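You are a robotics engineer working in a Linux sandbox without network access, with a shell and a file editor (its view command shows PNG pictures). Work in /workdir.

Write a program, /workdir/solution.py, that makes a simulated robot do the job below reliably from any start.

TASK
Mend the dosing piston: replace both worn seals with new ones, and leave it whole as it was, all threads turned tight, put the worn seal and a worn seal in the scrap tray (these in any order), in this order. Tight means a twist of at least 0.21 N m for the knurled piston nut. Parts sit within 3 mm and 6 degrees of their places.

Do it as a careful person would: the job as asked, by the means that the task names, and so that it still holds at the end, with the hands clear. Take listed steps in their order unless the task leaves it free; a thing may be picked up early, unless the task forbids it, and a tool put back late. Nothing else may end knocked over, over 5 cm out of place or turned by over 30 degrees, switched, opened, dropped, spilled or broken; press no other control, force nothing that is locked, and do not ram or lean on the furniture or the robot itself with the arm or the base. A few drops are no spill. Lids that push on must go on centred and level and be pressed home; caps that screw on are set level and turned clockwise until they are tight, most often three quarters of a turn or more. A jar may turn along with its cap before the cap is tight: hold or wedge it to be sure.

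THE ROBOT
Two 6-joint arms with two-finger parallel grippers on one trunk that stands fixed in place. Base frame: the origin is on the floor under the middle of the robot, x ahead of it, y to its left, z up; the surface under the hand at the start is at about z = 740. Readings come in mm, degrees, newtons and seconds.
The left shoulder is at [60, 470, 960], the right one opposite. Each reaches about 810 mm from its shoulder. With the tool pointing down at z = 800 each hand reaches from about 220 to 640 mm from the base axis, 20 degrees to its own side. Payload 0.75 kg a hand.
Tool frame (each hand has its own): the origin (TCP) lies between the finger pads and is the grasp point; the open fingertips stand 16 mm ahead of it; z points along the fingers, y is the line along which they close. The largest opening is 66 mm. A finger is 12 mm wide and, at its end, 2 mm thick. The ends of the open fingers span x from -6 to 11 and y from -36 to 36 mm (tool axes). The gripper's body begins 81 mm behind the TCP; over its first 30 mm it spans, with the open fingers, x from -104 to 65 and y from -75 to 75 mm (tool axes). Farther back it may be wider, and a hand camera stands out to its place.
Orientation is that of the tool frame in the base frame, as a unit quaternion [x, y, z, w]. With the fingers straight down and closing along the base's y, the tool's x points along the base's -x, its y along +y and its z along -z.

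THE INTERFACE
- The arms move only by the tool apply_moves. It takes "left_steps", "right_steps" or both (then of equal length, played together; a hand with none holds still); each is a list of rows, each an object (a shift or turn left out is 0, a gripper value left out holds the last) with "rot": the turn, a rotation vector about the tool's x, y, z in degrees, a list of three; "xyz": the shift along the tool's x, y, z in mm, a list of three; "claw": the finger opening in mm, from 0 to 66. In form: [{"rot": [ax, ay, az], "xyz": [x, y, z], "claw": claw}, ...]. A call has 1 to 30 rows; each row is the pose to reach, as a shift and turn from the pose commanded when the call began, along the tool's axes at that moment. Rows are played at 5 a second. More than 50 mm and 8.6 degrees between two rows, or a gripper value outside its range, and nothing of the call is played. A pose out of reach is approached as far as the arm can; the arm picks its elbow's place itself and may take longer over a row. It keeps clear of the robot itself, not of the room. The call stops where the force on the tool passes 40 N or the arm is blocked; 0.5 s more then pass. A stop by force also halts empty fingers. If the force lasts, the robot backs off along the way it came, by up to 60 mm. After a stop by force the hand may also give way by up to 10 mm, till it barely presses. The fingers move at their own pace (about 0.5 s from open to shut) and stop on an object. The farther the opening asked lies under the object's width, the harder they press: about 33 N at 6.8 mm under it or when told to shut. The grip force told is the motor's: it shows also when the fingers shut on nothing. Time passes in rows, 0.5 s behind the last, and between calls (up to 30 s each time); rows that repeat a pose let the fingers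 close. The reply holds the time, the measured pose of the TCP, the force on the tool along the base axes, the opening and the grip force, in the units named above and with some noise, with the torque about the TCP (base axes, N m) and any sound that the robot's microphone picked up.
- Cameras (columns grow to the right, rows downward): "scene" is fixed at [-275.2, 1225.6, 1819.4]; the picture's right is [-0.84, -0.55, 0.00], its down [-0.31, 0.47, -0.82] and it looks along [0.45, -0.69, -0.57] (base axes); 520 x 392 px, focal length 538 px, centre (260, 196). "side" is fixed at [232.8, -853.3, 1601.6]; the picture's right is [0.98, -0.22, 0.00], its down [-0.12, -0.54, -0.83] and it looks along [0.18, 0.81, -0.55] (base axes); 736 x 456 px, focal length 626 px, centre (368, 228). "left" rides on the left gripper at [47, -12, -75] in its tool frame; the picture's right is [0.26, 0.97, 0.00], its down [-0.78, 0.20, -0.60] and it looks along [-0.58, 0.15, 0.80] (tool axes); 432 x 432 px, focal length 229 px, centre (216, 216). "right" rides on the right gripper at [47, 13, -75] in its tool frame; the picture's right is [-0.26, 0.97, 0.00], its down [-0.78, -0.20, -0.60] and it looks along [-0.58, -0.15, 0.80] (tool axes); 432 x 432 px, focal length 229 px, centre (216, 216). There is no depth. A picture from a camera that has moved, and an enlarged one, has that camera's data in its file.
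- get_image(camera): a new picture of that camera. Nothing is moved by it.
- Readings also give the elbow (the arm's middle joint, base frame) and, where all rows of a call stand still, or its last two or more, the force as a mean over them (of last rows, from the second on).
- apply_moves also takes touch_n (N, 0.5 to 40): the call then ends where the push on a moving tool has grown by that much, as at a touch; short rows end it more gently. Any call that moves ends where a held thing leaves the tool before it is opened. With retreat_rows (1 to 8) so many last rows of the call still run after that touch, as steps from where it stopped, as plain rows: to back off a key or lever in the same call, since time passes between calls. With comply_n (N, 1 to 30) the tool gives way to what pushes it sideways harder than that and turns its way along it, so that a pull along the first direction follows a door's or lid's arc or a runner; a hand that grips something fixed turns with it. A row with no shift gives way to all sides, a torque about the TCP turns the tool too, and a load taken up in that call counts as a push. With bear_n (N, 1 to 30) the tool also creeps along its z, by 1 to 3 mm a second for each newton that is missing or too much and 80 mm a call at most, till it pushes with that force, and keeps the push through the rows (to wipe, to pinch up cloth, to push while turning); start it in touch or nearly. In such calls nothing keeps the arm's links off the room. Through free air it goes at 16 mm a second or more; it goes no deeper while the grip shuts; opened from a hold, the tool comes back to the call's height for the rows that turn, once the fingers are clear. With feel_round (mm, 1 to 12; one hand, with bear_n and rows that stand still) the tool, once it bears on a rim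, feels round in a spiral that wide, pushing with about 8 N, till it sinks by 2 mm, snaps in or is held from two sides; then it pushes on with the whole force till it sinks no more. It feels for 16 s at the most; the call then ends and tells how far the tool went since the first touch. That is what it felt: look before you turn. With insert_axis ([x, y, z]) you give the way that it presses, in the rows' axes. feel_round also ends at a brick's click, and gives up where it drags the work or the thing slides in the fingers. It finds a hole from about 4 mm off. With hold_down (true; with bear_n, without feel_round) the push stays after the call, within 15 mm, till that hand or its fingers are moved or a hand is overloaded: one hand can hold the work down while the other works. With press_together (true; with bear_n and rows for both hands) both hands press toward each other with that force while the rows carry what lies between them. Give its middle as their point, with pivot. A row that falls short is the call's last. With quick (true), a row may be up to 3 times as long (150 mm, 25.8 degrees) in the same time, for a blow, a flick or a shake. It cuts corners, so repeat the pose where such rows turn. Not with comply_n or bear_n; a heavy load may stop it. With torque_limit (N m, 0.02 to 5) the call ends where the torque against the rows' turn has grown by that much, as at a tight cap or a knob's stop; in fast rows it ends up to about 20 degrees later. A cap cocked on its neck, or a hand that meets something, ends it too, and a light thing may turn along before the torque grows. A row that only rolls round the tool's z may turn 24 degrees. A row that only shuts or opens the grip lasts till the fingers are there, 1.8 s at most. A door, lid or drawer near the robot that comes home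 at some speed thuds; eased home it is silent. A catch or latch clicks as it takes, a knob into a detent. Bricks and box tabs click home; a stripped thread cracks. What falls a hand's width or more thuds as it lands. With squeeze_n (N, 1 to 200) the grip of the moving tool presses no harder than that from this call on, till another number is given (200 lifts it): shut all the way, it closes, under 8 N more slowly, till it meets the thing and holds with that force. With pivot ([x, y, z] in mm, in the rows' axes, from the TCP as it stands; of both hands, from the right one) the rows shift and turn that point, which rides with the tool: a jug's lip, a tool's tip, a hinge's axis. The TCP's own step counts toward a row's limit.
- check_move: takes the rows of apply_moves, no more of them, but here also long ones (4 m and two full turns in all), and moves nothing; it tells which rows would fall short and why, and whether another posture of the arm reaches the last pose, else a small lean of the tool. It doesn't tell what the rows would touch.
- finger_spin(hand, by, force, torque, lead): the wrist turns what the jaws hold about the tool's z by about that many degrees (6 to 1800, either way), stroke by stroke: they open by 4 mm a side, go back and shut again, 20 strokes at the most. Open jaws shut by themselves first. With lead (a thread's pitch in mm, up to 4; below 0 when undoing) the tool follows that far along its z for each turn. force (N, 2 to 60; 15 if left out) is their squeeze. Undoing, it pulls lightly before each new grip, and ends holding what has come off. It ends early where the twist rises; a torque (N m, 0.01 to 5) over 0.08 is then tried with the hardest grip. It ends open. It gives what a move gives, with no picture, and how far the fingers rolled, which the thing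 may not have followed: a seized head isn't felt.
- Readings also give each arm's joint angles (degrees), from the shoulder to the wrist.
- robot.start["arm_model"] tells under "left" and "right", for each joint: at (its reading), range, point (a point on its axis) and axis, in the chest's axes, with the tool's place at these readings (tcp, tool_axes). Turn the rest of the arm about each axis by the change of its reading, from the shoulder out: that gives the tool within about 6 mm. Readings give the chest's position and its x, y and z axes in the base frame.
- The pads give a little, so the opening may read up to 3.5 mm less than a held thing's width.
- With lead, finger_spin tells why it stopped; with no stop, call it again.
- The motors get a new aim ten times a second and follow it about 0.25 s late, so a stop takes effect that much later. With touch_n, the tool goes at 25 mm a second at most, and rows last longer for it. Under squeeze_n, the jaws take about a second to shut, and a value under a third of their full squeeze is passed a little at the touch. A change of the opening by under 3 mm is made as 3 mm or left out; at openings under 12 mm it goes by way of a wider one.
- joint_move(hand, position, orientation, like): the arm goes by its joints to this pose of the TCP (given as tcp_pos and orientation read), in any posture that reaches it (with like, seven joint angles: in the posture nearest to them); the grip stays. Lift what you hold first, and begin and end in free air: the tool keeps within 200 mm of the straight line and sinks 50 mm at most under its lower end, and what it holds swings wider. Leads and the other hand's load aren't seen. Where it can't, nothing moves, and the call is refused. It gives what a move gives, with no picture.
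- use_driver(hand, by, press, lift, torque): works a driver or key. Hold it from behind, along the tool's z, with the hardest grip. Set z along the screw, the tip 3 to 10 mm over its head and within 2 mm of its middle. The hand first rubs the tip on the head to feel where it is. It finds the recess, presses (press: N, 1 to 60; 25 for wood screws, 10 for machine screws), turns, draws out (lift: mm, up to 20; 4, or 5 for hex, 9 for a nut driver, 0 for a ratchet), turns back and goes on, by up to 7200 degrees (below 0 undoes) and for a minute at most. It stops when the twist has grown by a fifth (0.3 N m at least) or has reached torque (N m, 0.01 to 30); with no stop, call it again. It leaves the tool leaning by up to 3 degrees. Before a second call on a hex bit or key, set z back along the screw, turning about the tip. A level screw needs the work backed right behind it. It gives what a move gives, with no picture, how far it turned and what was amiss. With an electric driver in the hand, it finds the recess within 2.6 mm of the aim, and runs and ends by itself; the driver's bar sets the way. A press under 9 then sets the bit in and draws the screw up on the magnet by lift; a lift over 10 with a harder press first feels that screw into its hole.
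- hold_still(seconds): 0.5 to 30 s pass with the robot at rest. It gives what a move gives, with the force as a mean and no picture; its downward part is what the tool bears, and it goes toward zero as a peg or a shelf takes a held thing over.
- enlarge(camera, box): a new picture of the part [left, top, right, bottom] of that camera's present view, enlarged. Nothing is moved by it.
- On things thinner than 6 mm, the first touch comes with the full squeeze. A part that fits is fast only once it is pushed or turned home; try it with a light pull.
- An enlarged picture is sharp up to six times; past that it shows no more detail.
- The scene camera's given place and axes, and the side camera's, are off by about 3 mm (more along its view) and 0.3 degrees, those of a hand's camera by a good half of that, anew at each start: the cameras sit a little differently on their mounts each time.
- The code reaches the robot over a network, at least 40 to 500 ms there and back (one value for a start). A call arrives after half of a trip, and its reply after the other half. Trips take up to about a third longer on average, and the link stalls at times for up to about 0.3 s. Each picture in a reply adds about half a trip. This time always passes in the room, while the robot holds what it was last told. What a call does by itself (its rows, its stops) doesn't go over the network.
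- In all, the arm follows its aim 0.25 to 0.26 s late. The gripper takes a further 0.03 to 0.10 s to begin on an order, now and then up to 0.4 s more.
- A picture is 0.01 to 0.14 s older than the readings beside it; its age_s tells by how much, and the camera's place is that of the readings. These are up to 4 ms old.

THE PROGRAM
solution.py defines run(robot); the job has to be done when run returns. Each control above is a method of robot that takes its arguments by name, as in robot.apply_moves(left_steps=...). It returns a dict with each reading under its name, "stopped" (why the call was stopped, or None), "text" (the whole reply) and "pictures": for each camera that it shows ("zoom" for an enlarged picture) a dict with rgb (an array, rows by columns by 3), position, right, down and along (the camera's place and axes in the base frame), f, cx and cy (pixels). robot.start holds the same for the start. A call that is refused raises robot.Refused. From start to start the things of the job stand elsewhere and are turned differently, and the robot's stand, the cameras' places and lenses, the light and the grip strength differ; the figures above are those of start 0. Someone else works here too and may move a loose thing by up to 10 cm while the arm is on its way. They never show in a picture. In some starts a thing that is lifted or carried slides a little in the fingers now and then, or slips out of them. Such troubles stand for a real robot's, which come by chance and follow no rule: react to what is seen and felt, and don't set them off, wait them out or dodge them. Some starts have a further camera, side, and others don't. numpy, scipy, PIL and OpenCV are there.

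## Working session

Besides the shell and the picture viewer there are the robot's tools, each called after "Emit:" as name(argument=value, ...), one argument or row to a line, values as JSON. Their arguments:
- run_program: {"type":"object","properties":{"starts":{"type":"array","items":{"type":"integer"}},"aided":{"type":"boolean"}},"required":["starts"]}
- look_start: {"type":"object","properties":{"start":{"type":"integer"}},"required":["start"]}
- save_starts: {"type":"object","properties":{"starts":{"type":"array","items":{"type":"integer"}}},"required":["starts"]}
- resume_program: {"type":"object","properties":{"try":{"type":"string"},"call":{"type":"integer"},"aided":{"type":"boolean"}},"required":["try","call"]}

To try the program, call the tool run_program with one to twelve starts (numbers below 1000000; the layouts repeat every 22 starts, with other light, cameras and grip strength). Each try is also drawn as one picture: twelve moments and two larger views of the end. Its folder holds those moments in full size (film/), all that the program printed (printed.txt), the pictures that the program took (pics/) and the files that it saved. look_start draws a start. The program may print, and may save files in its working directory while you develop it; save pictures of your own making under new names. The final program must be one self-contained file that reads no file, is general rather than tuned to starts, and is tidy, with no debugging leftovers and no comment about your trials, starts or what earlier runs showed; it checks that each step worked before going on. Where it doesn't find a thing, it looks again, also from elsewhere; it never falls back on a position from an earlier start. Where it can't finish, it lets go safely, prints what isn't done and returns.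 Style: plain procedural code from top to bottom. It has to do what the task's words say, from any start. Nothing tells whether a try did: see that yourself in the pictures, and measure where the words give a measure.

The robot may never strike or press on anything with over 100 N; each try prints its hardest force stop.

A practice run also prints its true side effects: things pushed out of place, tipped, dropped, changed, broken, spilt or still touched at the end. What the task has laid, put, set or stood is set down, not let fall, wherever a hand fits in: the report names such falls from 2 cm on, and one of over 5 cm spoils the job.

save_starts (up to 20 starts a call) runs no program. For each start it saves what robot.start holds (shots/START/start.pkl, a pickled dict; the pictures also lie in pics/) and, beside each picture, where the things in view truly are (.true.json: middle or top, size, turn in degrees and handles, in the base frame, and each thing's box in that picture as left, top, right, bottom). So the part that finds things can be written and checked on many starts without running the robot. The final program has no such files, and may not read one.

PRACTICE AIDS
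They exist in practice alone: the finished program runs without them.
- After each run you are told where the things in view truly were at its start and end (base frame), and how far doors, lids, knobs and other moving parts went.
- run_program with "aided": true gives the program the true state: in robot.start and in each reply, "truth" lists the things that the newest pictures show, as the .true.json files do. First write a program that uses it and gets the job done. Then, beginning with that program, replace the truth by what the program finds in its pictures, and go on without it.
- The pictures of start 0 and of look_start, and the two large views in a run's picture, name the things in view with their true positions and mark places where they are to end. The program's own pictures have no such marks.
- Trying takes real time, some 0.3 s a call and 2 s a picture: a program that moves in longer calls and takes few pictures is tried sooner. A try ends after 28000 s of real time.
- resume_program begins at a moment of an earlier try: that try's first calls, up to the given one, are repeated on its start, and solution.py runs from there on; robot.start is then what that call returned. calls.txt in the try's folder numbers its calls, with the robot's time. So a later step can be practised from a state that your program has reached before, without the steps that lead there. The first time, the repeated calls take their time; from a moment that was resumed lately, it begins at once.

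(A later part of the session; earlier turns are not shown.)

```bash
cd /workdir; cat src/e_plan*
```

```text
# ---------------------------------------------------------------- reach and room

CRUISE, LOOKOUT = 922., 1035.       # heights at which the hand clears the piston, and the leaflet too
HOVER = 55.
SLIGHT_LEANS, ALL_LEANS = range(-8, 15, 2), range(-28, 45, 2)


def box_points(xs, ys, zs):
    return np.stack(np.meshgrid(*[np.linspace(a, b, int((b - a) / 12) + 2) for a, b in (xs, ys, zs)]), -1).reshape(-1, 3)


@functools.cache
def hand_points(hand, width):
    """Points all over the gripper, in the tool's frame: rail, its plate, camera, bracket, motor, wrist and fingers."""
    camera = (-27, -2) if hand == 'left' else (2, 27)
    points = [box_points(*box) for box in (
        ((-20, 20), (-75, 75), (-100, -76)), ((-30, 30), (-50, 50), (-100, -92)), ((20, 66), camera, (-93, -71)),
        ((-110, -30), (-25, 25), (-137, -96)), ((-25, 25), (-19, 19), (-135, -100)), ((-30, 30), (-30, 30), (-200, -135)))]
    for side in (-1, 1):
        corners = finger_corners(width, side)
        points += [np.linspace(corners[k], corners[k + 4], 8) for k in range(8)] + [corners[8:] * [.7, 1, 1.25]]
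    return np.vstack(points)


def clearance(points, target):
    """The least distance from these points to the robot's platform, the table and the things on it, but for one at the target."""
    height = points[:, 2] - (S['piston'][2] - FLANGE)
    posts = [(55, 8), (39, 37), (25, FLANGE + SEATS[min(S['count'], 4)]), (12, FLANGE + SLEEVE), (15 if S['count'] == 5 else 5, FLANGE + SEATS[5])]
    posts = [(S['piston'], radius, top) for radius, top in posts]
    posts += [(part['place'], PARTS[part['kind']][0], 17) for part in S['loose'] if length((part['place'] - target)[:2]) > 15]
    gaps = [np.maximum(length(points[:, :2] - place[:2]) - radius, height - top) for place, radius, top in posts]
    gaps.append(np.where(length((points - target)[:, :2]) > 60, height, np.inf))
    centre, axes = S['tray']
    gaps.append(np.maximum(np.abs((np.abs((points - centre) @ axes[:, :2]) - TRAY_HALF + 1.5).max(1)) - 1.5, height - TRAY_RIM))
    foot, axes, half = S['leaflet']
    behind, sideways = ((points - foot) @ axes[:, :2]).T
    gaps.append(np.max([.3 * height - behind, np.abs(sideways) - half, height - 270], 0))
    gaps.append(np.maximum(points[:, 0] - 182, np.abs(height - 73) - 22))
    return np.min(gaps)


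def grip_for(kind, lean=0., side=0):
    """Where a part's base and its axis lie in the tool's frame when it is taken with this lean: across it, or by its wall on one side."""
    (outer, bore, height), sine, cosine = PARTS[kind], np.sin(np.radians(lean)), np.cos(np.radians(lean))
    axis, pad = np.array([-sine, 0, -cosine]), np.array([1 if kind == 'nut' else 3.5, side * (outer + bore) / 2, 11.5])
    return pad - axis * (2.5 + .32 * height + 3 * abs(sine)) + abs(side) * 6 * sine * np.array([cosine, 0, -sine]), axis


def by_wall(grip):
    return abs(grip[0][1]) > 12


def lean_of(grip):
    return np.degrees(np.arccos(min(1, -grip[1][2])))


def holding_pose(hand, place, grip, yaw):
    """The pose in which a part that is held with this grip stands level at this place."""
    R = upright(hand, place, yaw)
    R = tilt_to(R @ grip[1]).T @ R
    return place - R @ grip[0], R


def wide_for(kind, grip, place):
    """The opening of the fingers before and after this grip on a part at this place."""
    return 33 if by_wall(grip) else min(56 if in_tray(place) else WIDEST, 2 * PARTS[kind][0] + 20)


def reaches(hand, p, R, margin):
    """Tells whether the arm can go straight down to this pose, and a little farther."""
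    return length(p - HAND * R[:, 2] - SHOULDER[hand]) < 640 and all(posture(hand, p + up * UP, R, margin) is not None for up in (-5, 30))


def best_way(hand, kind, place, grips, yaws=range(-150, 151, 10)):
    """The easiest way to take or leave a part at this place. Its cost is high with little room or reach to spare, and endless with none."""
    failed = [way['yaw'] for way in S['failed'] if way['hand'] == hand and length(way['place'] - place) < 25]
    ways = [(3 * lean_of(grip) + 90 * by_wall(grip) + .15 * abs(yaw) + 80 * sum(abs(yaw - other) < 35 for other in failed), grip, yaw)
            for grip in grips for yaw in yaws]
    best = {'cost': np.inf}
    for cost, grip, yaw in sorted(ways, key=lambda way: way[0]):
        if cost >= best['cost']:
            break
        p, R = holding_pose(hand, place, grip, yaw)
        if not reaches(hand, p, R, 4):
            continue
        body = hand_points(hand, wide_for(kind, grip, place))
        room = clearance(body @ R.T + p, place)
        for up in (HOVER / 2, HOVER, 2 * HOVER) if room > 3 else ():
            above, turned = within_reach(hand, p + up * UP, R)
            room = min(room, clearance(body @ turned.T + above, place))
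        cost += 10 * max(0, 20 - room) + 15 * max(0, 8 - room) + 80 * (not reaches(hand, p + 10 * arm_axes(hand, p)[:, 0], R, 4))
        if room > 3 and cost < best['cost']:
            best = {'cost': cost, 'hand': hand, 'place': place, 'grip': grip, 'yaw': yaw, 'room': room}
    return best


def cheapest(ways):
    return min([{'cost': np.inf}] + list(ways), key=lambda way: way['cost'])


def piston_grips(kind):
    """The grips with which the working hand can put this part on the piston."""
    hand, top = S['worker'], S['piston'] + UP * (STUD + 5)
    grips = [grip_for(kind, lean) for lean in SLIGHT_LEANS]
    grips = [grip for grip in grips if posture(hand, *holding_pose(hand, top, grip, 0), 1) is not None] or grips[-1:]
    return {hand: [min(grips, key=lean_of)] if kind == 'nut' else grips}


def tray_spots():
    """The tray's far end, near end and middle, each with a cost, which is high where a seal would come to lie on another."""
    centre, axes = S['tray']
    ends = [centre + axes @ [along, 0, TRAY_FLOOR] for along in (-28, 28)]
    ends.sort(key=lambda end: -min(length(end - shoulder) for shoulder in SHOULDER.values()))
    spots = []
    for spot, cost in zip(ends + [centre + UP * TRAY_FLOOR], (0, 50, 400)):
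        nearest = min([np.inf] + [length((part['place'] - spot)[:2]) for part in S['loose'] if in_tray(part['place'])])
        spots.append((spot + UP * 11, 500 + 5 * nearest) if nearest < 49 else (spot, cost))
    return spots


def tray_way(hand, grips):
    ways = [(best_way(hand, 'worn seal', spot, grips), extra) for spot, extra in tray_spots()]
    return cheapest(dict(way, cost=way['cost'] + extra) for way, extra in ways)


def tray_grips():
    """The grips with which each hand can lay a worn seal in the tray about as well as can be."""
    grips = [grip_for('worn seal', lean) for lean in ALL_LEANS[::2]]
    costs = {hand: [tray_way(hand, [grip])['cost'] for grip in grips] for hand in SHOULDER}
    limit = min(min(row) for row in costs.values()) + 70
    return {hand: [grip for grip, cost in zip(grips, costs[hand]) if cost < limit] for hand in SHOULDER}


def all_grips(kind):
    sides = (0, -1, 1) if PARTS[kind][1] > 10 else (0,)
    return dict.fromkeys(SHOULDER, [grip_for(kind, lean, side) for side in sides for lean in ALL_LEANS])


def next_grips(kind):
    return tray_grips() if kind == 'worn seal' else piston_grips(kind)


def taking_way(part, grips, spare=None):
    """The easiest way to take a part with one of the grips that are listed for each hand, or with a spare one if that is much easier."""
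    ways = [best_way(hand, part['kind'], part['place'], grips[hand]) for hand in grips]
    way = cheapest(dict(way, cost=way['cost'] + 60 * (way.get('hand') != S['active'])) for way in ways)
    other = taking_way(part, spare) if spare and way['cost'] > 150 else way
    return dict(other, spare=True) if other['cost'] + 80 < way['cost'] else way


def parking_way(hand, kind, grip, grips):
    """The way to a free spot of the table where this grip can leave a part, and one of those grips can take it again."""
    spots, room = S['spots']
    for part in S['loose']:
        room = np.minimum(room, length(spots[:, :2] - part['place'][:2]) - PARTS[part['kind']][0])
    for place in S['shunned']:
        room = np.minimum(room, length(spots[:, :2] - place[:2]))
    away = length(spots[:, :2] - S['piston'][:2])
    reach = np.max([length(spots[:, :2] - SHOULDER[arm][:2]) for arm in (hand, min(grips, key=lambda arm: -len(grips[arm])))], 0)
    costs = 6 * np.maximum(0, 55 - room) + 2 * np.maximum(0, 125 - away) + np.maximum(0, reach - 560) + .15 * away
    best, count, S['count'] = {'cost': np.inf}, S['count'], len(NEW_STACK)
    for score, spot in peaks(spots, np.where((room > 36) & (away > 85), 1000 - costs, 0), 40, 18):
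        if 1000 - score + 3 * lean_of(grip) < best['cost']:
            way = best_way(hand, kind, spot, [grip])
            if 1000 - score + way['cost'] < best['cost']:
                again = min(1000, cheapest(best_way(arm, kind, spot, grips[arm]) for arm in grips)['cost'])
                best = cheapest([best, dict(way, cost=1000 - score + way['cost'] + again)])
    S['count'] = count
    return best
```

```bash
cd /workdir; cat src/g_task.py; cat an38.py; sed -n 1,30p runs/045_start425/log.txt
```

```text
# ---------------------------------------------------------------- taking and leaving parts

def grasp(hand, kind, grip, p):
    """Brings the open fingers to p, shuts them, gently if the part is soft, and checks by their opening that they hold it."""
    if not settle(hand, p, .9, 1.8 if kind == 'nut' else 1.3):
        raise Trouble('the fingers do not get round the ' + kind)
    soft = kind == 'new seal' or kind == 'worn seal' and p[2] < S['piston'][2] - FLANGE / 2
    outer, bore, _ = PARTS[kind]
    relax(hand, 0, 9 if soft else 4, squeeze_n=5 if soft else 200)
    note('  shut', kind, opening(hand), S['reading'][hand + '_finger_force'], pose(hand)[0] - p)  #D
    if not -7 < opening(hand) - (outer - bore + 4 if by_wall(grip) else 2 * outer) < 1.5:
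        raise Trouble('the fingers did not shut on the ' + kind)
    S['held'], S['last'] = {'kind': kind, 'meant': grip, 'grip': grip, 'width': opening(hand), 'baulked': False}, kind


def release(hand, width):
    S['held'] = None
    relax(hand)
    relax(hand, width, 2)


def take_askew(hand, kind, middle, axes, face=UP):
    """Takes a tilted part across its level diameter, leaning toward the face that is to come up.

    The grip that is noted sets it down near enough to flat for it to settle so."""
    (outer, _, height), pad, end = PARTS[kind], np.array([3.5, 0, 9]), np.sign(axes[:, 2] @ face)
    x, y, z = end * axes[:, 2] @ arm_axes(hand, middle)
    heading, tilt = np.degrees([np.arctan2(y, x), np.arccos(z)])
    ways = [(best_way(hand, kind, middle, [(pad, grip_for(kind, side * lean)[1])], [yaw]), max(0, tilt - lean - 45) ** 2 / 15)
            for lean in range(0, 40, 4) for side, yaw in ((-1, heading), (1, heading % 360 - 180))]
    way = cheapest(dict(way, cost=way['cost'] + extra) for way, extra in ways)
    note_way('askew', kind, way)  #D
    if way['cost'] == np.inf:
        raise Trouble('there is no way to take the tilted ' + kind)
    travel(hand, *holding_pose(hand, middle + UP * 40, way['grip'], way['yaw']), wide_for(kind, way['grip'], middle))
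    middle, axes, quality = fit(look(hand, middle, 45), part_shape(kind, -height / 2), middle, axes, [12, 12, 6, 8, 8, 8])
    note('  again', middle - way['place'], tilt_angle(axes), quality)  #D
    if quality < GOOD:
        raise Trouble('the tilted %s is not seen' % kind)
    p, R = within_reach(hand, *holding_pose(hand, middle, way['grip'], way['yaw']))
    glide(hand, p + UP, R)
    x, _, z = -end * axes[:, 2] @ R
    rest = np.clip(np.arctan2(x, z), -np.pi / 4, np.pi / 4)
    axis = grip_for(kind, np.degrees(np.arctan2(x, z) - rest))[1]
    grasp(hand, kind, (pad - axis * (outer * abs(np.sin(rest)) + height / 2 * np.cos(rest)), axis), p)


def find_part(hand, part):
    """Measures a loose part from above. One that doesn't lie flat is taken, to be parked anew."""
    if not see_part(hand, part, 22):
        found = see_askew(hand, part['kind'], part['place'] + UP * .8 * PARTS[part['kind']][0], 22, (20, 40, 65, 90), .55)
        if not found:
            S['missed'].append(part)
            raise Trouble('the %s is not where it was' % part['kind'])
        take_askew(hand, part['kind'], *found, part.get('face', UP))
        raise Trouble('the %s lay askew' % part['kind'])


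def pick_up(part, grips, spare=None):
    """Takes a part from the table, and gives the way in which it did. The part is measured twice on the way down."""
    kind = part['kind']
    for _ in range(3):
        planned, way = part['place'], taking_way(part, grips, spare)
        note_way('pick', kind, way)  #D
        if way['cost'] == np.inf:
            raise Trouble('there is no way to take the ' + kind)
        hand, grip, yaw = way['hand'], way['grip'], way['yaw']
        take_turn(hand)
        travel(hand, *holding_pose(hand, planned + UP * HOVER, grip, yaw), wide_for(kind, grip, planned))
        find_part(hand, part)
        if length((part['place'] - planned)[:2]) < max(5, way['room'] - 8) and reaches(hand, *holding_pose(hand, part['place'], grip, yaw), 2):
            break
    S['failed'].append(way)
    glide(hand, *within_reach(hand, *holding_pose(hand, part['place'] + UP * 16, grip, yaw)), last=3)
    if not see_part(hand, part, 5):
        raise Trouble('the %s is not where it was' % kind)
    p, R = within_reach(hand, *holding_pose(hand, part['place'], grip, yaw))
    glide(hand, p + UP, R)
    grasp(hand, kind, grip, p)
    S['failed'].pop()
    S['loose'] = [other for other in S['loose'] if other is not part]
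    return way


def fetch(kind, parts):
    """Takes the one of these parts that is hardest to get at. If no grip that suits its next use reaches it, it is moved first."""
    if not parts:
        raise Trouble('the %s is not found' % kind)
    grips, S['last'] = next_grips(kind), None
    way = pick_up(max(parts, key=lambda part: taking_way(part, grips)['cost']), grips, all_grips(kind))
    if 'spare' in way:
        park(way['hand'])
        way = pick_up(S['loose'][-1], grips)
    return way['hand']


def look_past(hand, place, yaw):
    """Goes to where the camera sees a place past the held part."""
    R = upright(hand, place, yaw)
    travel(hand, *within_reach(hand, np.r_[place[:2], CRUISE] - R[:, 0] * 30, R, place))


def set_down(hand, place, yaw):
    """Lowers the held part till it stands at this place, and lets go. A part that is stopped early at a second place too hangs low."""
    held = S['held']
    p, R = holding_pose(hand, place, held['meant'], yaw)
    glide(hand, *within_reach(hand, p + UP * 30, R), last=3)
    glide(hand, *within_reach(hand, p + UP * 6, R), last=2, fastest=8)
    creep(hand, p[2] - 12 - pose(hand)[0][2], 6)
    note('  down', pose(hand)[0] - p)  #D
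    if pose(hand)[0][2] > p[2] + 8 and not held['baulked']:
        S['shunned'].append(place)
        held['baulked'] = True
        raise Trouble('the %s does not come to stand' % held['kind'])
    p, R = pose(hand)
    S['loose'].append({'kind': held['kind'], 'place': np.r_[(p + R @ held['meant'][0])[:2], place[2]]})
    release(hand, wide_for(held['kind'], held['meant'], place))
    S['last'] = None


def park(hand):
    """Sets the held part down on a free spot of the table."""
    held = S['held']
    rise(hand)
    way = parking_way(hand, held['kind'], held['meant'], next_grips(held['kind']))
    note_way('park', held['kind'], way)  #D
    if way['cost'] == np.inf:
        raise Trouble('there is no free spot on the table')
    look_past(hand, way['place'], way['yaw'])
    picture = without_held(hand, look(hand, way['place'], 90))
    near = grid_points(way['place'], 50, CELL, way['place'][2]).reshape(-1, 3)
    near = near[length(near - way['place']) < 50]
    note('  spot', [ring_scores(picture, kind, near).max().round(2) for kind in {part['kind'] for part in S['loose']}])  #D
    if any(ring_scores(picture, kind, near).max() > .62 for kind in {part['kind'] for part in S['loose']}):
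        raise Trouble('a part lies on the spot that was free')
    travel(hand, *holding_pose(hand, way['place'] + UP * HOVER, held['meant'], way['yaw']))
    set_down(hand, way['place'], way['yaw'])


# ---------------------------------------------------------------- the nut

def nut_pose(hand, place, angle):
    """The pose for a grip on the nut with the wrist at this angle."""
    return within_reach(hand, *holding_pose(hand, place, grip_for('nut'), -angle), place + UP * 8)


def twist(hand):
    return -np.array(S['reading'][hand + '_ft_torque']) @ tool(hand)[1][:, 2]


def grip_nut(hand, angle):
    """Rolls the open hand to this angle, measures the nut's height, centres on it and shuts."""
    roll(hand, angle, 42)
    seat = S['piston'] + UP * SEATS[4]
    guess = seat + UP * S['gap']
    place, _, quality = fit(look(hand, guess + UP * 12, 30), part_shape('nut'), guess, np.eye(3), [4, 4, 4, 2, 2, 0])
    note('  nut', place - seat, quality, pose(hand)[0] - seat, np.degrees(pose(hand)[1][:2, 2]))  #D
    if quality < GOOD:
        raise Trouble('the nut is not seen')
    S['gap'] = place[2] - seat[2]
    p, R = nut_pose(hand, place, angle)
    if length(R[:, 2] - pose(hand)[1][:, 2]) > .03:
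        glide(hand, p, R)
    grasp(hand, 'nut', grip_for('nut'), p)


def reach_nut(hand, angle):
    see_piston(hand)
    p, R = nut_pose(hand, S['piston'] + UP * (SEATS[4] + S['gap']), angle)
    glide(hand, *within_reach(hand, np.r_[p[:2], pose(hand)[0][2]], R), last=8)
    glide(hand, p, R, 50)


def undo_nut(hand):
    """Turns the nut off stroke by stroke, and ends holding it."""
    reach_nut(hand, STROKE)
    for _ in range(14):
        grip_nut(hand, STROKE)
        roll(hand, -STROKE)
        note('  undone', joints(hand)[5], twist(hand), opening(hand))  #D
        S['gap'] += PITCH * STROKE / 180
        if S['gap'] > 6.5 and creep(hand, 10) > FREE:
            S['count'], S['gap'] = 4, 0.
            return
        release(hand, 42)
    raise Trouble('the nut does not come off')


def start_nut(hand):
    """Gives the nut its first turn on the thread, and tells whether it then holds against a light pull."""
    roll(hand, STROKE)
    note('  started', twist(hand))  #D
    if creep(hand, 10) > FREE:
        glide(hand, pose(hand)[0] + UP * 8, pose(hand)[1])
        return False
    p, R = pose(hand)
    S['count'], S['gap'] = 5, (p + R @ S['held']['grip'][0] - S['piston'])[2] - SEATS[4]
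    release(hand, 42)
    return True


def turn_over(hand):
    """The nut's faces look alike, but it takes the thread one way round only. Sets it on its side, to be laid on its other face."""
    park(hand)
    hand = pick_up(S['loose'][-1], dict.fromkeys(SHOULDER, [grip_for('nut', lean) for lean in (40, 44)]))['hand']
    (base, axis), (outer, _, height) = S['held']['grip'], PARTS['nut']
    side = grip_for('nut', lean_of((base, axis)) - 78)[1]
    S['held']['meant'] = (base + axis * height / 2 - side * outer, side)
    park(hand)
    S['loose'][-1]['face'] = -pose(hand)[1] @ axis


def turn_home(hand, drag, before):
    """One stroke on the nut, in steps that shrink as it comes home, till it is tight or the fingers slip.

    Gives the greatest twist that the wrist's motor felt."""
    angle, most = -STROKE, 0.
    grip_nut(hand, angle)
    while angle < STROKE and most < TIGHT:
        angle = min(STROKE, angle + (46 if max(most, before) < .12 else 15))
        roll(hand, angle)
        felt = twist(hand) - drag
        note('  turn', angle, joints(hand)[5], felt, opening(hand))  #D
        if most > .15 and felt < most - .1:
            break
        most = max(most, felt)
    release(hand, 42)
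    S['gap'] -= PITCH * (angle + STROKE) / 360
    return most


def tighten(hand):
    """Turns the nut home. One that is tight but stands high, by a second look too, is taken off again."""
    reach_nut(hand, -STROKE)
    roll(hand, -STROKE - 10)
    roll(hand, -STROKE)
    drag, most = twist(hand), 0.
    note('  drag', drag)  #D
    for _ in range(14):
        before, most = most, turn_home(hand, drag, most)
        if most >= TIGHT or min(most, before) >= TIGHT_ENOUGH:
            note('  GAP', S['gap'])  #D
            if S['gap'] > HOME:
                see_piston(hand, recount=True)
            if S['gap'] > HOME:
                undo_nut(hand)
                raise Trouble('the nut was stuck before it was home')
            S['gap'], S['tight'] = 0., True
            print('The nut is tight with %.2f N m.' % most)
            return
    grip_nut(hand, 0)
    if creep(hand, 10) > FREE:
        S['count'], S['gap'] = 4, 0.
        return turn_over(hand)
    raise Trouble('the nut does not get tight')


# ---------------------------------------------------------------- the stack

def take_off(hand):
    """Lifts the top part off the piston."""
    see_piston(hand)
    kind, seat = WORN_STACK[S['count'] - 1], SEATS[S['count'] - 1]
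    grip = min(piston_grips(kind)[hand], key=lean_of)
    p, R = holding_pose(hand, S['piston'] + UP * seat, grip, 0)
    glide(hand, p + UP, R, WIDEST)
    grasp(hand, kind, grip, p)
    p = pose(hand)[0] + UP * (STUD + 5 - seat)
    glide(hand, *within_reach(hand, p, R, margin=0), last=5, fastest=6)
    if pose(hand)[0][2] < p[2] - 5:
        raise Trouble('the %s does not come off' % kind)
    S['count'] -= 1


def line_up(hand):
    """Measures the held part and the spindle in one picture from the side, then holds the part level over the spindle."""
    held, point, S['tilt'][hand] = S['held'], S['piston'] + UP * 35, S['piston_tilt']
    meant, R = held['meant'], holding_pose(hand, point, held['meant'], 0)[1]
    travel(hand, *within_reach(hand, point - R @ [37, 0, 64], R, point))
    picture = measure_held(hand, look(hand, point + (pose(hand)[0] - point) * .5, 60))
    place = measure(hand, picture, piston_shape(S['count']), S['piston'], 8, 3)
    if place is None:
        raise Trouble('the piston is not seen as it should be')
    if held['kind'] == 'nut' and (length(held['grip'][1] - meant[1]) > .1 or length((held['grip'][0] - meant[0])[:2]) > 3):
        raise Trouble('the nut lies askew in the fingers')
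    S['piston'] = place
    glide(hand, *entry_pose(hand, STUD + 12), last=5)


def entry_pose(hand, height):
    place = S['piston'] + UP * height
    return within_reach(hand, *holding_pose(hand, place, S['held']['grip'], 0), place)


def spindle_masked(picture, base):
    """The picture with what stands of the spindle over this height masked."""
    spindle = [(12, SLEEVE)] * int(base < SLEEVE) + [(4.9, base), (4.9, STUD)]
    return masked(picture, np.vstack([circle(*c)[:, :3] for c in spindle]) + S['piston']) if base < STUD else picture


def see_through(hand, height):
    """Measures the held part just over the spindle, and the piston past it and through its bore."""
    held, picture = S['held'], look(hand, S['piston'] + UP * (height + 4), 42)
    measure_held(hand, spindle_masked(picture, height + 4 + PARTS[held['kind']][2]))
    (p, R), (outer, bore, thick), shape = pose(hand), PARTS[held['kind']], piston_shape(S['count'])
    centre, tilt = p + R @ held['grip'][0], tilt_to(R @ held['grip'][1])
    points, eye = (shape['edges'][:, :3] + S['piston'] - centre) @ tilt, (picture['position'] - centre) @ tilt
    shape['edges'] = shape['edges'][~hidden(points, eye, {'rings': [(outer + 1.2, bore - .6, 0, thick)]})]
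    place, tilt, quality = fit(picture, shape, S['piston'], np.eye(3), [3.5, 3.5, 1.5, 1, 1, 0])
    note('  through', place - S['piston'], turn_vector(tilt)[:2], quality)  #D
    if quality > GOOD:
        S['piston'] = np.r_[(place + tilt[:, 2] * height)[:2], S['piston'][2]]


def has_entered(hand, height):
    """Tells whether the held part is down to this height on the spindle. A seal can give way in its gentle grip, so it is measured."""
    (p, R), held = pose(hand), S['held']
    base = (p + R @ held['grip'][0] - S['piston'])[2]
    if base < height and held['kind'] == 'new seal':
        measure_held(hand, spindle_masked(look(hand, S['piston'] + UP * (base + 8), 42), base + PARTS['new seal'][2]))
        return (p + R @ held['grip'][0] - S['piston'])[2] < height + 2 and (R @ held['grip'][1])[2] > np.cos(np.radians(10))
    return base < height


def put_on(hand):
    """Puts the held part on the piston. Before each try, its bore and the spindle are measured from close by.

    Tells whether it is on: a nut that goes over the stud twice and does not take is not."""
    kind, refusals = S['held']['kind'], 0
    height, depth = entry_height(kind), {'nut': 1, 'follower plate': 4}.get(kind, 5.2)
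    line_up(hand)
    for offset in ([0, 0], [0, 0], [1.2, 0], [-.6, 1], [-.6, -1]):
        glide(hand, *entry_pose(hand, height + 4), fastest=32 if kind == 'nut' else 8)
        see_through(hand, height)
        p, R = entry_pose(hand, height)
        if length(turn_vector(R @ pose(hand)[1].T)) > 2.5:
            glide(hand, p + UP * 4, R)
        settle(hand, p + np.r_[offset, 4], .5, 3.)
        creep(hand, p[2] - max(depth, 3) - 3.5 - pose(hand)[0][2])
        note('  entered', pose(hand)[0] - p)  #D
        deep = pose(hand)[0][2] < p[2] - 3
        if not has_entered(hand, height - depth):
            glide(hand, p + UP * 11, R, last=5)
        elif kind != 'nut':
            push_home(hand, R)
            return True
        elif start_nut(hand):
            return True
        elif deep and refusals:
            return False
        else:
            refusals += deep
    raise Trouble('the %s does not go onto the spindle' % kind)


def push_home(hand, R):
    """Slides the held part down the spindle to its seat, and lets go."""
    held = S['held']
    seated = (S['piston'] - R @ held['grip'][0])[2] + SEATS[S['count']]
    creep(hand, max(-9, seated - pose(hand)[0][2]))
    for depth in (1, 6):
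        if pose(hand)[0][2] > seated + 1.5:
            glide(hand, np.r_[pose(hand)[0][:2], seated - depth], R, last=2, fastest=5)
    note('  seated', pose(hand)[0][2] - seated, S['reading'][hand + '_contact_force'])  #D
    if pose(hand)[0][2] > seated + 5:
        raise Trouble('the %s does not go home' % held['kind'])
    release(hand, WIDEST)
    S['count'] += 1


def strip_piston():
    hand = S['worker']
    while not S['stripped']:
        checkpoint('strip %d' % S['count'])  #D
        if S['count'] == 0:
            see_piston(hand, recount=True)
            S['stripped'] = S['count'] == 0
        else:
            (undo_nut if S['count'] == 5 else take_off)(hand)
            park(hand)


def build_piston():
    while not S['tight']:
        checkpoint('build %d' % S['count'])  #D
        if S['count'] == 5:
            tighten(S['worker'])
            continue
        kind, count = NEW_STACK[S['count']], S['count']
        hand = fetch(kind, [part for part in S['loose'] if part['kind'] == kind])
        if not put_on(hand):
            turn_over(hand)
            continue
        see_piston(hand, recount=True)
        if S['count'] != count + 1:
            raise Trouble('the %s is not seen on the piston' % kind)


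# ---------------------------------------------------------------- the tray, and the whole job

def unscrapped():
    """The worn seals but for those that have been laid in the tray."""
    seals = [part for part in S['loose'] if part['kind'] == 'worn seal']
    for place in S['laid']:
        laid = min((part for part in seals if in_tray(part['place'])), key=lambda part: length(part['place'] - place), default=None)
        seals = [part for part in seals if part is not laid]
    return seals


def see_tray(hand):
    """Measures the tray's rim, seen past the held part."""
    centre, axes = S['tray']
    place, turned, quality = fit(without_held(hand, look(hand)), tray_shape(), centre, axes, [14, 14, 3, .5, .5, 6])
    note('  tray rim', place - centre, turn_vector(turned @ axes.T), quality)  #D
    if quality < GOOD:
        raise Trouble('the tray is not where it was')
    S['tray'] = np.r_[place[:2], centre[2]], tilt_to(turned[:, 2]).T @ turned


def scrap_seals():
    """Lays the worn seals in the tray. For one that has fallen into it, one try is made to take it again and lay it properly."""
    while unscrapped():
        checkpoint('scrap')  #D
        fallen = [part for part in unscrapped() if in_tray(part['place'])][:1]
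        S['laid'] += [part['place'] for part in fallen]
        hand = fetch('worn seal', fallen or unscrapped())
        grip = S['held']['grip']
        rise(hand)
        look_past(hand, S['tray'][0], tray_way(hand, [grip]).get('yaw', 0))
        see_tray(hand)
        way = tray_way(hand, [grip])
        note_way('tray', 'worn seal', way)  #D
        if way['cost'] == np.inf:
            raise Trouble('there is no way into the tray')
        spot = (way['place'] - S['tray'][0]) @ S['tray'][1]
        travel(hand, *holding_pose(hand, way['place'] + UP * HOVER, grip, way['yaw']))
        see_tray(hand)
        hook('tray', hand)  #D
        set_down(hand, S['tray'][0] + S['tray'][1] @ spot, way['yaw'])
        S['laid'].append(S['loose'][-1]['place'])
        S['covered'] = int(spot[2] > TRAY_FLOOR + 5)


def undone():
    """What is still to be done, as far as is known."""
    scrapped = S['covered'] + sum(part['kind'] == 'worn seal' and in_tray(part['place']) for part in S['loose'])
    steps = (('taking the worn seals off', S['stripped']), ('building the piston up with new seals', S['stripped'] and S['count'] == 5),
             ('tightening the nut', S['tight']), ('laying both worn seals in the scrap tray', scrapped >= 2 and not unscrapped()))
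    return [step for step, done in steps if not done]


def let_go():
    """Sets down whatever is still held, and takes the arm away."""
    for step in (back_off, park, withdraw):
        try:
            if S['active'] and (S['held'] or step is not park):
                step(S['active'])
        except Trouble as trouble:
            print('Trouble in letting go: %s.' % trouble)


def run(robot):
    S.update(robot=robot, reading=robot.start, active=None, aligned=set(), held=None, camera={}, aim={},
             adrift={hand: True for hand in SHOULDER},
             bias={hand: np.zeros(6) for hand in SHOULDER}, tilt={hand: np.eye(3) for hand in SHOULDER}, shift={hand: np.zeros(3) for hand in SHOULDER},
             piston=None, count=5, gap=0., stripped=False, tight=False, tray=None, last=None,
             bare=False, loose=[], shunned=[], failed=[], missed=[], laid=[], covered=0)
    skip = resumed(robot)  #D
    for hand in SHOULDER:
        if skip: break  #D
        p, R = tool(hand)
        S['camera'][hand], S['aim'][hand] = placed(robot.start['pictures'][hand], -p @ R, R.T), joints(hand)
    for _ in range(ROUNDS):
        try:
            if skip: skip = False  #D
            else:  #D
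                pass  #D
                take_stock()  #D
            stop_early()  #D
#F          take_stock()
            if not undone():
                break
            strip_piston()
            build_piston()
            scrap_seals()
        except (Trouble, np.linalg.LinAlgError) as trouble:
            print('Trouble: %s. Taking stock again.' % trouble)
            note('TROUBLE', trouble)  #D
        except Early: break  #D
        except Exception: dump(); raise  #D
    let_go()
    print('Not done: %s.' % ', '.join(undone()) if undone() else 'The piston is mended and the worn seals are in the scrap tray.')
    dump()  #D
from dbg import *
import sys,pickle
use(globals(),'a_base','b_fit','c_look','d_spot','e_plan')
for run,cp in [a.split(':') for a in sys.argv[1:]]:
    S.update(pickle.load(open(f'runs/{run}/cp_{cp}.pkl','rb')))
    print(run,cp,'tray',S['tray'][0].round(),turn_vector(S['tray'][1]).round(),[p['place'].round() for p in S['loose']])
    for spot,extra in tray_spots():
        for hand in SHOULDER:
            ws=[best_way(hand,'worn seal',spot,[grip_for('worn seal',l)]) for l in ALL_LEANS[::2]]
            print('  ',spot.round(),int(extra),hand,' '.join('%d:%d(r%.1f)'%(l,w['cost'],w['room']) for l,w in zip(ALL_LEANS[::2],ws) if w['cost']<np.inf))
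 496  616.7 CHECKPOINT scrap
 496  616.7 PICK worn seal right [245. -62. 740.] cost 86 lean -28 yaw -20 room 27
 500  624.1   measure [1.95 1.33 3.56] [0.12 0.43] 0.88 [ 1.54 -3.42  1.1 ]
 502  625.9   measure [-0.32 -0.26  0.21] [0.41 0.3 ] 0.84 [ 1.09 -3.17  1.11]
 506  629.8    settled 3 [-0.    0.39 -1.24]
 507  632.2   shut worn seal 47.9 2.7 [ 0.3  -0.31 -1.04]
 511  640.8   tray rim [ 2.49 -1.48 -2.63] [-0.03  0.01  1.69] 0.81
 511  640.8 TRAY worn seal right [520. -10. 744.] cost 738 lean -28 yaw 150 room 3
 514  644.2   tray rim [ 0.84  0.63 -3.41] [-0.03 -0.07 -1.09] 0.85
 522  652.1    crept -19.83 [ 1.1  1.2 -9.2] 6 7.0
 522  652.1   down [ 0.92  1.7  -1.37]
 524  654.3 CHECKPOINT scrap
 524  654.3 PICK worn seal right [395.  -9. 740.] cost 75 lean 24 yaw -20 room 22
 529  664.9   measure [ 1.29  1.14 -2.15] [-0.36 -0.09] 0.87 [ 1.37 -3.41  1.1 ]
 531  666.6   measure [-0.89 -0.37  0.27] [-0.01 -0.21] 0.81 [ 1.55 -3.29  1.1 ]
 537  672.2    settled 5 [-0.32 -0.43 -0.62]
 538  674.5   shut worn seal 46.1 3.5 [-0.22 -1.33 -0.72]
 542  679.5   tray rim [-0.69  3.25 -1.9 ] [ 0.02 -0.01  0.76] 0.74
 542  679.5 TRAY worn seal right [520.  -7. 755.] cost 677 lean 24 yaw 0 room 18
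 545  682.6   tray rim [ 0.92  2.06 -3.47] [0.01 0.   0.38] 0.91
 553  690.6    crept -19.0 [  0.9   1.3 -11.4] 6 6.2
 553  690.6   down [ 0.83  0.66 -4.4 ]
 561  699.0   stack [0.45 0.32 0.32 0.49 0.56 0.66 0.57 0.53 0.51 0.42 0.35]
 561  699.0   measure [-0.05  0.45 -0.73] [-0.01  0.04] 0.66 [ 1.96 -3.39  1.09]
 567  717.0   leaflet 586 [  93.88 -144.66    0.  ] -39.0 246.77
 567  717.0   tray 0.7159375 [521.22  -7.59 740.31] 132.0
 567  717.0   spotted worn seal [529.22   2.41 744.31] 0.91
 568  723.6 END real 509 s, cpu 9 s
```

```bash
cd /workdir; cat src/a_base.py src/f_move.py
```

```text
"""Mends the dosing piston.

The nut is undone and the parts are parked on the table, the stack is built up again with the two new seals,
the nut is turned tight and the worn seals are laid in the scrap tray.

The arms' readings are off by some millimetres and degrees, so every place is measured with the hand's own
camera just before it is used, by fitting the outline of the thing to the picture. Units: mm, degrees, N.
"""
import functools

import cv2
import numpy as np
from scipy.spatial.transform import Rotation

UP = np.array([0., 0., 1.])
TABLE = 740.

# The arms. Joints: waist, shoulder, elbow, forearm roll, wrist pitch, wrist roll.
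SHOULDER = {'left': np.array([60., 470., 960.]), 'right': np.array([60., -470., 960.])}
UPPER_ARM, FOREARM, HAND, BEND = 305.9, 299.9, 199.9, 11.24
JOINT_MIN = np.array([-120, -60, 34, -100, 12, -171])
JOINT_MAX = np.array([120, 69, 160, 100, 122, 171])
FRICTION = np.array([.28, .75, .45, .1, .1, .28])       # how far a moving joint trails its aim
WIDEST, EMPTY = 66., 5.                                 # openings of the fingers

S = {}      # all that is known of the robot and the work


class Trouble(Exception):
    """A step that could not be done."""


# ---------------------------------------------------------------- geometry and kinematics

def turn(vector):
    return Rotation.from_rotvec(vector, degrees=True).as_matrix()


def turn_vector(R):
    return Rotation.from_matrix(R).as_rotvec(degrees=True)


def length(v):
    return np.linalg.norm(v, axis=-1)


def tilt_to(axis):
    """The shortest turn that takes the vertical to this axis."""
    side = np.cross(UP, axis)
    return turn(side / (length(side) + 1e-12) * np.degrees(np.arctan2(length(side), axis[2])))


def tilt_angle(R):
    return np.degrees(np.arccos(np.clip(R[2, 2], -1, 1)))


def arm_axes(hand, p):
    """Outward, sideways and up, for an arm that reaches toward p."""
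    out = p - SHOULDER[hand]
    return turn([0, 0, np.degrees(np.arctan2(out[1], out[0]))])


def upright(hand, p, yaw=0.):
    """Fingers down, turned by yaw from the arm's plane."""
    return arm_axes(hand, p) @ turn([0, 0, yaw]) @ turn([0, 180, 0])


def forward(hand, q):
    swing = turn([0, 0, q[0]])
    upper, fore = swing @ turn([0, q[1] + BEND, 0]), swing @ turn([0, q[1] + q[2], 0])
    R = fore @ Rotation.from_euler('ZYZ', q[3:], degrees=True).as_matrix()
    return SHOULDER[hand] + UPPER_ARM * upper[:, 2] + FOREARM * fore[:, 2] + HAND * R[:, 2], R


def inverse(hand, p, R, margin=0.):
    """The joint angles for a pose of the tool, or None where it is out of reach."""
    wrist = p - HAND * R[:, 2] - SHOULDER[hand]
    cosine = (wrist @ wrist - UPPER_ARM ** 2 - FOREARM ** 2) / (2 * UPPER_ARM * FOREARM)
    if abs(cosine) >= 1:
        return None
    bend = np.arccos(cosine)
    upper = np.arctan2(length(wrist[:2]), wrist[2]) - np.arctan2(FOREARM * np.sin(bend), UPPER_ARM + FOREARM * cosine)
    swing, upper, bend = np.degrees([np.arctan2(wrist[1], wrist[0]), upper, bend])
    M = (turn([0, 0, swing]) @ turn([0, upper + bend, 0])).T @ R
    q = np.r_[swing, upper - BEND, bend + BEND,
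              np.degrees([np.arctan2(M[1, 2], M[0, 2]), np.arccos(np.clip(M[2, 2], -1, 1)), np.arctan2(M[2, 1], -M[2, 0])])]
    room = margin * np.array([1, .3, 1, 1, 1, 1])
    return q if (q >= JOINT_MIN + room).all() and (q <= JOINT_MAX - room).all() else None


def levelling(hand, p):
    """The turn from the tool's orientation as it is read to the true one, as last measured by the camera."""
    axes = arm_axes(hand, p)
    return axes @ S['tilt'][hand] @ axes.T


def posture(hand, p, R, margin=0.):
    return inverse(hand, p - S['shift'][hand], levelling(hand, p).T @ R, margin)


def within_reach(hand, p, R, about=None, margin=1.):
    """This pose, leaning outward about a point no more than it takes to reach it."""
    about, side = p if about is None else about, arm_axes(hand, p)[:, 1]
    for lean in np.arange(0, 60, .5):
        tried = about + turn(side * -lean) @ (p - about), turn(side * -lean) @ R
        if posture(hand, *tried, margin) is not None:
            return tried
    raise Trouble('a place is out of reach')


def between(hand, q0, q1, fractions):
    """Joint angles along the way from one posture to another, with the tool on a straight line."""
    p0, p1 = forward(hand, q0)[0], forward(hand, q1)[0]
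    path = []
    for t in fractions:
        plain = q0 + t * (q1 - q0)
        q = inverse(hand, p0 + t * (p1 - p0), forward(hand, plain)[1])
        path.append(plain if q is None or abs(q[5] - plain[5]) > 90 else q)
    return path


def sag(q):
    """How far the arm's weight pulls each joint off its aim."""
    upper, fore, hand = np.sin(np.radians([q[1] + BEND, q[1] + q[2], q[1] + q[2] + q[4]])) * [UPPER_ARM, FOREARM, HAND]
    return np.array([0, (upper + .8 * fore + .2 * hand) / 360, (fore + .3 * hand) / 460, 0, hand / 670, 0])


# ---------------------------------------------------------------- moving

def call(control, **arguments):
    try:
        reply = getattr(S['robot'], control)(**arguments)
    except S['robot'].Refused as refusal:
        raise Trouble('a call was refused (%s)' % refusal)
    record(control, arguments, reply)  #D
    if 'clock' in reply:
        S['reading'] = reply
    return reply


def joint_signs(hand):
    side = -1 if hand == 'left' else 1
    return np.array([side, 1, 1, side, 1, side])


def joints(hand):
    return np.delete(S['reading'][hand + '_joint angles'], 2) * joint_signs(hand)


def tool(hand):
    reading = S['reading']
    return np.array(reading[hand + '_tcp_pos'], float), Rotation.from_quat(reading[hand + '_orientation']).as_matrix()


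def pose(hand):
    """The tool's pose as it is read, corrected by what the camera has measured."""
    p, R = tool(hand)
    return p + S['shift'][hand], levelling(hand, p) @ R


def opening(hand):
    return S['reading'][hand + '_gripper_width']


def jump(hand, q):
    """Goes to a posture through free air. After it, the motors' aim is known exactly."""
    aim = q - sag(q)
    p, R = forward(hand, aim)
    call('joint_move', hand=hand, position=p.tolist(), orientation=Rotation.from_matrix(R).as_quat().tolist(),
         like=np.insert(aim * joint_signs(hand), 2, 0).tolist())
    S['aim'][hand], S['adrift'][hand] = aim, False


def check_hold(hand):
    """If the fingers have shut farther, waits till they stop, to tell a part that has shifted in them from one that is gone."""
    held = S['held']
    if held and opening(hand) < max(held['width'] - 8, EMPTY):
        while opening(hand) < held['width'] - 1:
            held['width'] = opening(hand)
            call('apply_moves', **{hand + '_steps': [{'claw': 0}] * 6})
        S['held'] = held if opening(hand) > EMPTY else None
        raise Trouble('the %s slipped %s the fingers' % (held['kind'], 'in' if S['held'] else 'out of'))


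def send(hand, rows, aim, claw, options):
    """Plays rows that end at this aim. Tells whether all of them were played."""
    if claw is not None:
        rows = [dict(row, claw=float(claw)) for row in rows]
    reply = call('apply_moves', **{hand + '_steps': rows}, **options)
    whole = not reply['stopped'] and 'out of reach' not in reply['text']
    if whole:
        S['aim'][hand] = aim
    else:
        note('STOPPED', reply['stopped'], [t for t in reply['text'].split('\n') if 'out of reach' in t])  #D
        S['aim'][hand], S['adrift'][hand] = joints(hand) - sag(aim) * .6, True
    check_hold(hand)
    return whole


def play(hand, aims, claw=None, **options):
    """Plays a list of joint aims as rows."""
    steps, aims = zip([S['aim'][hand]] + aims, aims), []
    for q0, q1 in steps:
        (p0, R0), (p1, R1) = forward(hand, q0), forward(hand, q1)
        aims += list(np.linspace(q0, q1, int(max(length(p1 - p0) / 46, length(turn_vector(R0.T @ R1)) / 8.2)) + 2)[1:])
    for first in range(0, len(aims), 30):
        p0, R0 = forward(hand, S['aim'][hand])
        some = aims[first:first + 30]
        rows = [{'xyz': ((p - p0) @ R0).tolist(), 'rot': turn_vector(R0.T @ R).tolist()} for p, R in (forward(hand, q) for q in some)]
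        if not send(hand, rows, some[-1], claw, options):
            return False
    return True


def roll(hand, angle, claw=None, step=23.5, **options):
    """Rolls the wrist alone to this joint angle."""
    by = angle - S['aim'][hand][5]
    rows = [{'rot': [0, 0, a]} for a in np.linspace(0, by, int(abs(by) / step) + 2)[1:].tolist()]
    return send(hand, rows, np.r_[S['aim'][hand][:5], angle], claw, options)


def learn_bias(hand, heading, trust=1.):
    """After a move through free air: notes how far each motor's aim is off, by the joints that have moved and those that stuck."""
    q, slack, bias = joints(hand), .8 * FRICTION, S['bias'][hand]
    lead = S['aim'][hand] - q + sag(q)
    S['bias'][hand] = bias + trust * (np.where(heading, lead - heading * slack, np.clip(bias, lead - slack, lead + slack)) - bias)


def glide(hand, p, R, claw=None, last=1.5, fastest=32.):
    """Moves the tool along a straight line, slowing down toward its end, with sag and friction allowed for."""
    q0, q1 = joints(hand), posture(hand, p, R)
    if q1 is None:
        raise Trouble('a pose is out of reach')
    way = max(length(p - pose(hand)[0]), 4.5 * length(q1[3:] - q0[3:]), 4.5 * length(turn_vector(R @ pose(hand)[1].T)), .1)
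    left, step = [0.], last
    while left[-1] + step < way * .97:
        left.append(left[-1] + step)
        step = min(fastest, 2 * step)
    aims, heading, mark = [], np.zeros(6), q0
    for q in between(hand, q0, q1, 1 - np.array(left[::-1]) / way):
        moved = np.abs(q - mark) > .08
        heading, mark = np.where(moved, np.sign(q - mark), heading), np.where(moved, q, mark)
        aims.append(q - sag(q) + heading * FRICTION)
    done = play(hand, aims, claw)
    S['bias'][hand] = np.zeros(6)
    if length(pose(hand)[0] - p) < 5:
        learn_bias(hand, heading)
    note_move(hand, p, q1, heading, last)  #D
    return done


def nudge_aim(hand, shift, lift=0.):
    """The aim for a shift of a few millimetres. The wrist, which hardly sticks, makes the level part; the shoulder makes any rise."""
    q, step, used = joints(hand), np.zeros(6), [3, 4, 1][:len(shift)]
    rates = np.array([forward(hand, q + .1 * unit)[0] - forward(hand, q)[0] for unit in np.eye(6)[used]]) * 10
    step[used] = np.linalg.solve(rates.T[:len(shift)], shift)
    aim = q + step - sag(q) + S['bias'][hand] + np.tanh(step / .05) * .8 * FRICTION
    aim[1] += lift and lift / rates[2, 2]
    return aim


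def settle(hand, p, within, within_height):
    """Trims the tool's place, and tells whether it is about there."""
    for attempt in range(14):
        miss, q, ease = p - pose(hand)[0], joints(hand), 1 + max(0, attempt - 5) / 8
        level, high = length(miss[:2]) < within * ease, abs(miss[2]) < within_height * ease
        if level and high:
            break
        play(hand, [nudge_aim(hand, miss[:2] if high else miss)])
        learn_bias(hand, np.sign(joints(hand) - q) * (np.abs(joints(hand) - q) > .15), .5)
    note('   settled', attempt, pose(hand)[0] - p)  #D
    return length(pose(hand)[0] - p) < 2 + within_height


def creep(hand, by, firmest=8):
    """Moves the tool straight up or down in small steps, with a light force that grows where it sticks. Tells how far it went."""
    start, way, extra, gone = pose(hand)[0], np.sign(by), 0., 0.
    while (by - gone) * way > 1.5 and extra < firmest:
        play(hand, [nudge_aim(hand, np.r_[(start - pose(hand)[0])[:2], np.clip(by - gone, -3, 3)], extra * way)])
        step = (pose(hand)[0] - start)[2] - gone
        gone, extra = gone + step, extra + 2 if step * way < .8 else max(0, extra - (step * way > 2.5))
    note('   crept', by, pose(hand)[0] - start, extra, S['reading'][hand + '_contact_force'][2])  #D
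    return gone


def relax(hand, claw=None, rows=1, **options):
    """Takes all push out of the arm where it stands."""
    q = joints(hand)
    return play(hand, [q - sag(q)] * rows, claw, **options)


# ---------------------------------------------------------------- getting about and taking stock

def rise(hand, height=CRUISE):
    """Goes straight up."""
    p, R = pose(hand)
    for z in (min(p[2] + 30, height), height):
        if pose(hand)[0][2] < z - 10:
            glide(hand, *within_reach(hand, np.r_[p[:2], z], R), last=12)
    if S['adrift'][hand]:
        jump(hand, joints(hand))


def travel(hand, p, R, claw=None):
    """Goes to a pose by way of the cruising height."""
    rise(hand)
    for goal, last in [(np.r_[p[:2], CRUISE], 12)] * int(p[2] < CRUISE - 30) + [(p, 3)]:
        if not glide(hand, *within_reach(hand, goal, R), claw, last):
            raise Trouble('the arm was stopped on its way')


def withdraw(hand):
    """Takes an arm out of the way."""
    rest = SHOULDER[hand] + [200, 0, 140]
    rise(hand, LOOKOUT)
    travel(hand, rest, upright(hand, rest), WIDEST)


def lookout(hand, target, back=0., sideways=0.):
    """A place high over the target, or as near to that as the arm reaches with its fingers down."""
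    out = min(length((target - SHOULDER[hand])[:2]), 510) - back
    return np.r_[(SHOULDER[hand] + arm_axes(hand, target) @ [out, sideways, 0])[:2], LOOKOUT]


def sight_piston(hand, guess):
    """Finds the piston from two lookouts, whose difference tells the error of the hand's heading. Gives its place or None."""
    stands, sights = [], []
    for back, spread, doubt in ((90, 34, 8), (0, 16, 4)):
        p = lookout(hand, guess, back)
        travel(hand, p, upright(hand, p), WIDEST)
        if hand not in S['aligned']:
            align_camera(hand)
        guess = measure(hand, look(hand, guess + UP * 20, 40 + spread), piston_shape(S['count']), guess, spread, doubt)
        if guess is None:
            return None
        stands.append(pose(hand)[0])
        sights.append(guess - stands[-1])
    heading = np.degrees(np.angle(complex(*(stands[1] - stands[0])[:2]) / complex(*(sights[0] - sights[1])[:2])))
    correction = turn([0, 0, np.clip(heading, -8, 8)])
    S['tilt'][hand] = correction @ S['tilt'][hand]
    note('  heading', hand, heading, stands[1] + correction @ sights[1])  #D
    return stands[1] + correction @ sights[1]


def activate(hand):
    """Only one arm is over the table at a time."""
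    for other in SHOULDER:
        if other != hand and S['active'] in (other, None):
            withdraw(other)
    S['active'] = hand


def take_turn(hand):
    """Lets this hand work. At its first turn it finds its bearings by the piston."""
    activate(hand)
    if hand not in S['aligned']:
        place = sight_piston(hand, S['piston'])
        if place is not None:
            S['shift'][hand] += S['piston'] - place
            note('  shift', hand, S['shift'][hand])  #D


def find_piston():
    """Picks out the piston in the fixed cameras' pictures, or failing that from elsewhere, and makes sure with a hand's camera."""
    fixed = [camera for camera in ('scene', 'side') if camera in S['robot'].start['pictures']]
    pictures = [S['robot'].start['pictures'][camera] for camera in fixed]
    for searcher, y in (('left', 250), ('right', -250), ('left', 0), (None, None)):
        candidates = [candidate for picture in pictures for candidate in piston_candidates(picture)]
        for _, guess in peaks(np.array([c[1] for c in candidates]), np.array([c[0] for c in candidates]), 2, 30):
            hand = min(SHOULDER, key=lambda arm: length(guess - SHOULDER[arm]))
            note('candidate', _, guess, hand)  #D
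            activate(hand)
            S['worker'], S['piston'] = hand, sight_piston(hand, guess)
            if S['piston'] is not None:
                return
        if searcher:
            activate(searcher)
            travel(searcher, np.array([330, y, 1080]), turn([0, 180, 0]), WIDEST)
            pictures = [look(searcher)] + [call('get_image', camera=camera)['pictures'][camera] for camera in fixed]
    raise Trouble('the piston is not found')


def see_piston(hand, recount=False):
    """Measures the piston's place from close above, and counts the parts on it if they are in doubt."""
    S['tilt'][hand] = S.get('piston_tilt', S['tilt'][hand])
    for yaw in (0, 70, -70):
        top = S['piston'] + UP * STUD
        travel(hand, top + UP * 36, upright(hand, top, yaw), WIDEST)
        picture = look(hand, top - UP * 14, 45)
        if recount:
            S['count'], S['gap'] = stack_in(picture)
        place = measure(hand, picture, piston_shape(S['count'], S['gap']), S['piston'], 6)
        if place is not None:
            S['piston'], S['piston_tilt'] = place, S['tilt'][hand]
            return
    raise Trouble('the piston is not seen as it should be')


def loose_kinds():
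    """The parts that have to lie in view on the table or in the tray."""
    kinds = WORN_STACK + ['new seal'] * 2
    for kind in stack()[:S['count']] + ([S['held']['kind']] if S['held'] else []) + ['worn seal'] * S['covered']:
        if kind in kinds:
            kinds.remove(kind)
    return kinds


def survey(hand):
    """Maps the table round the piston: the leaflet, the tray, the loose parts and the free spots."""
    kinds, pictures = loose_kinds(), []
    for back, sideways in ((0, 0), (70, 120), (70, -120)):
        p = lookout(hand, S['piston'], back, sideways)
        for yaw in (-120, 0, 120):
            travel(hand, p, upright(hand, p, yaw))
            pictures.append(without_held(hand, look(hand)))
        bare, paper = table_cells(pictures)
        S['leaflet'], S['tray'] = leaflet_in(bare, paper), tray_in(pictures) or S['tray']
        if S['tray']:
            S['loose'] = parts_in(pictures, bare, kinds)
            if sum(part['quality'] > .66 for part in S['loose']) == len(kinds):
                break
    if not S['tray']:
        raise Trouble('the scrap tray is not found')
    S['spots'], S['bare'] = free_spots(bare), S['bare'] | bare
    note_survey(pictures, bare, paper)  #D


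def back_off(hand):
    """Frees the hand and goes up. A held part comes along, unless it sits on the spindle and does not follow a light pull."""
    p = pose(hand)[0]
    if p[2] < CRUISE - 10:
        if not S['held'] or length((p - S['piston'])[:2]) < 25 and creep(hand, 10) < FREE:
            release(hand, np.clip(opening(hand), 56, WIDEST))
    rise(hand)


def clear_spindle(hand):
    """Takes the part that was in the fingers last, if it hangs askew on the spindle."""
    kind, S['last'], top = S['last'], None, S['piston'] + UP * STUD
    if kind:
        S['tilt'][hand] = S['piston_tilt']
        travel(hand, top + UP * 36, upright(hand, top), WIDEST)
        found = see_askew(hand, kind, S['piston'] + UP * (entry_height(kind) + 2), 6, (22, 38), .68)
        if found:
            take_askew(hand, kind, *found)
            raise Trouble('the %s hung askew on the spindle' % kind)


def take_stock():
    """Finds out how things stand, at the start and after any trouble. It ends with empty hands."""
    if S['piston'] is None:
        find_piston()
    back_off(S['active'])
    if S['held']:
        survey(S['active'])
        park(S['active'])
    take_turn(S['worker'])
    clear_spindle(S['worker'])
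    see_piston(S['worker'], recount=True)
    survey(S['worker'])
```

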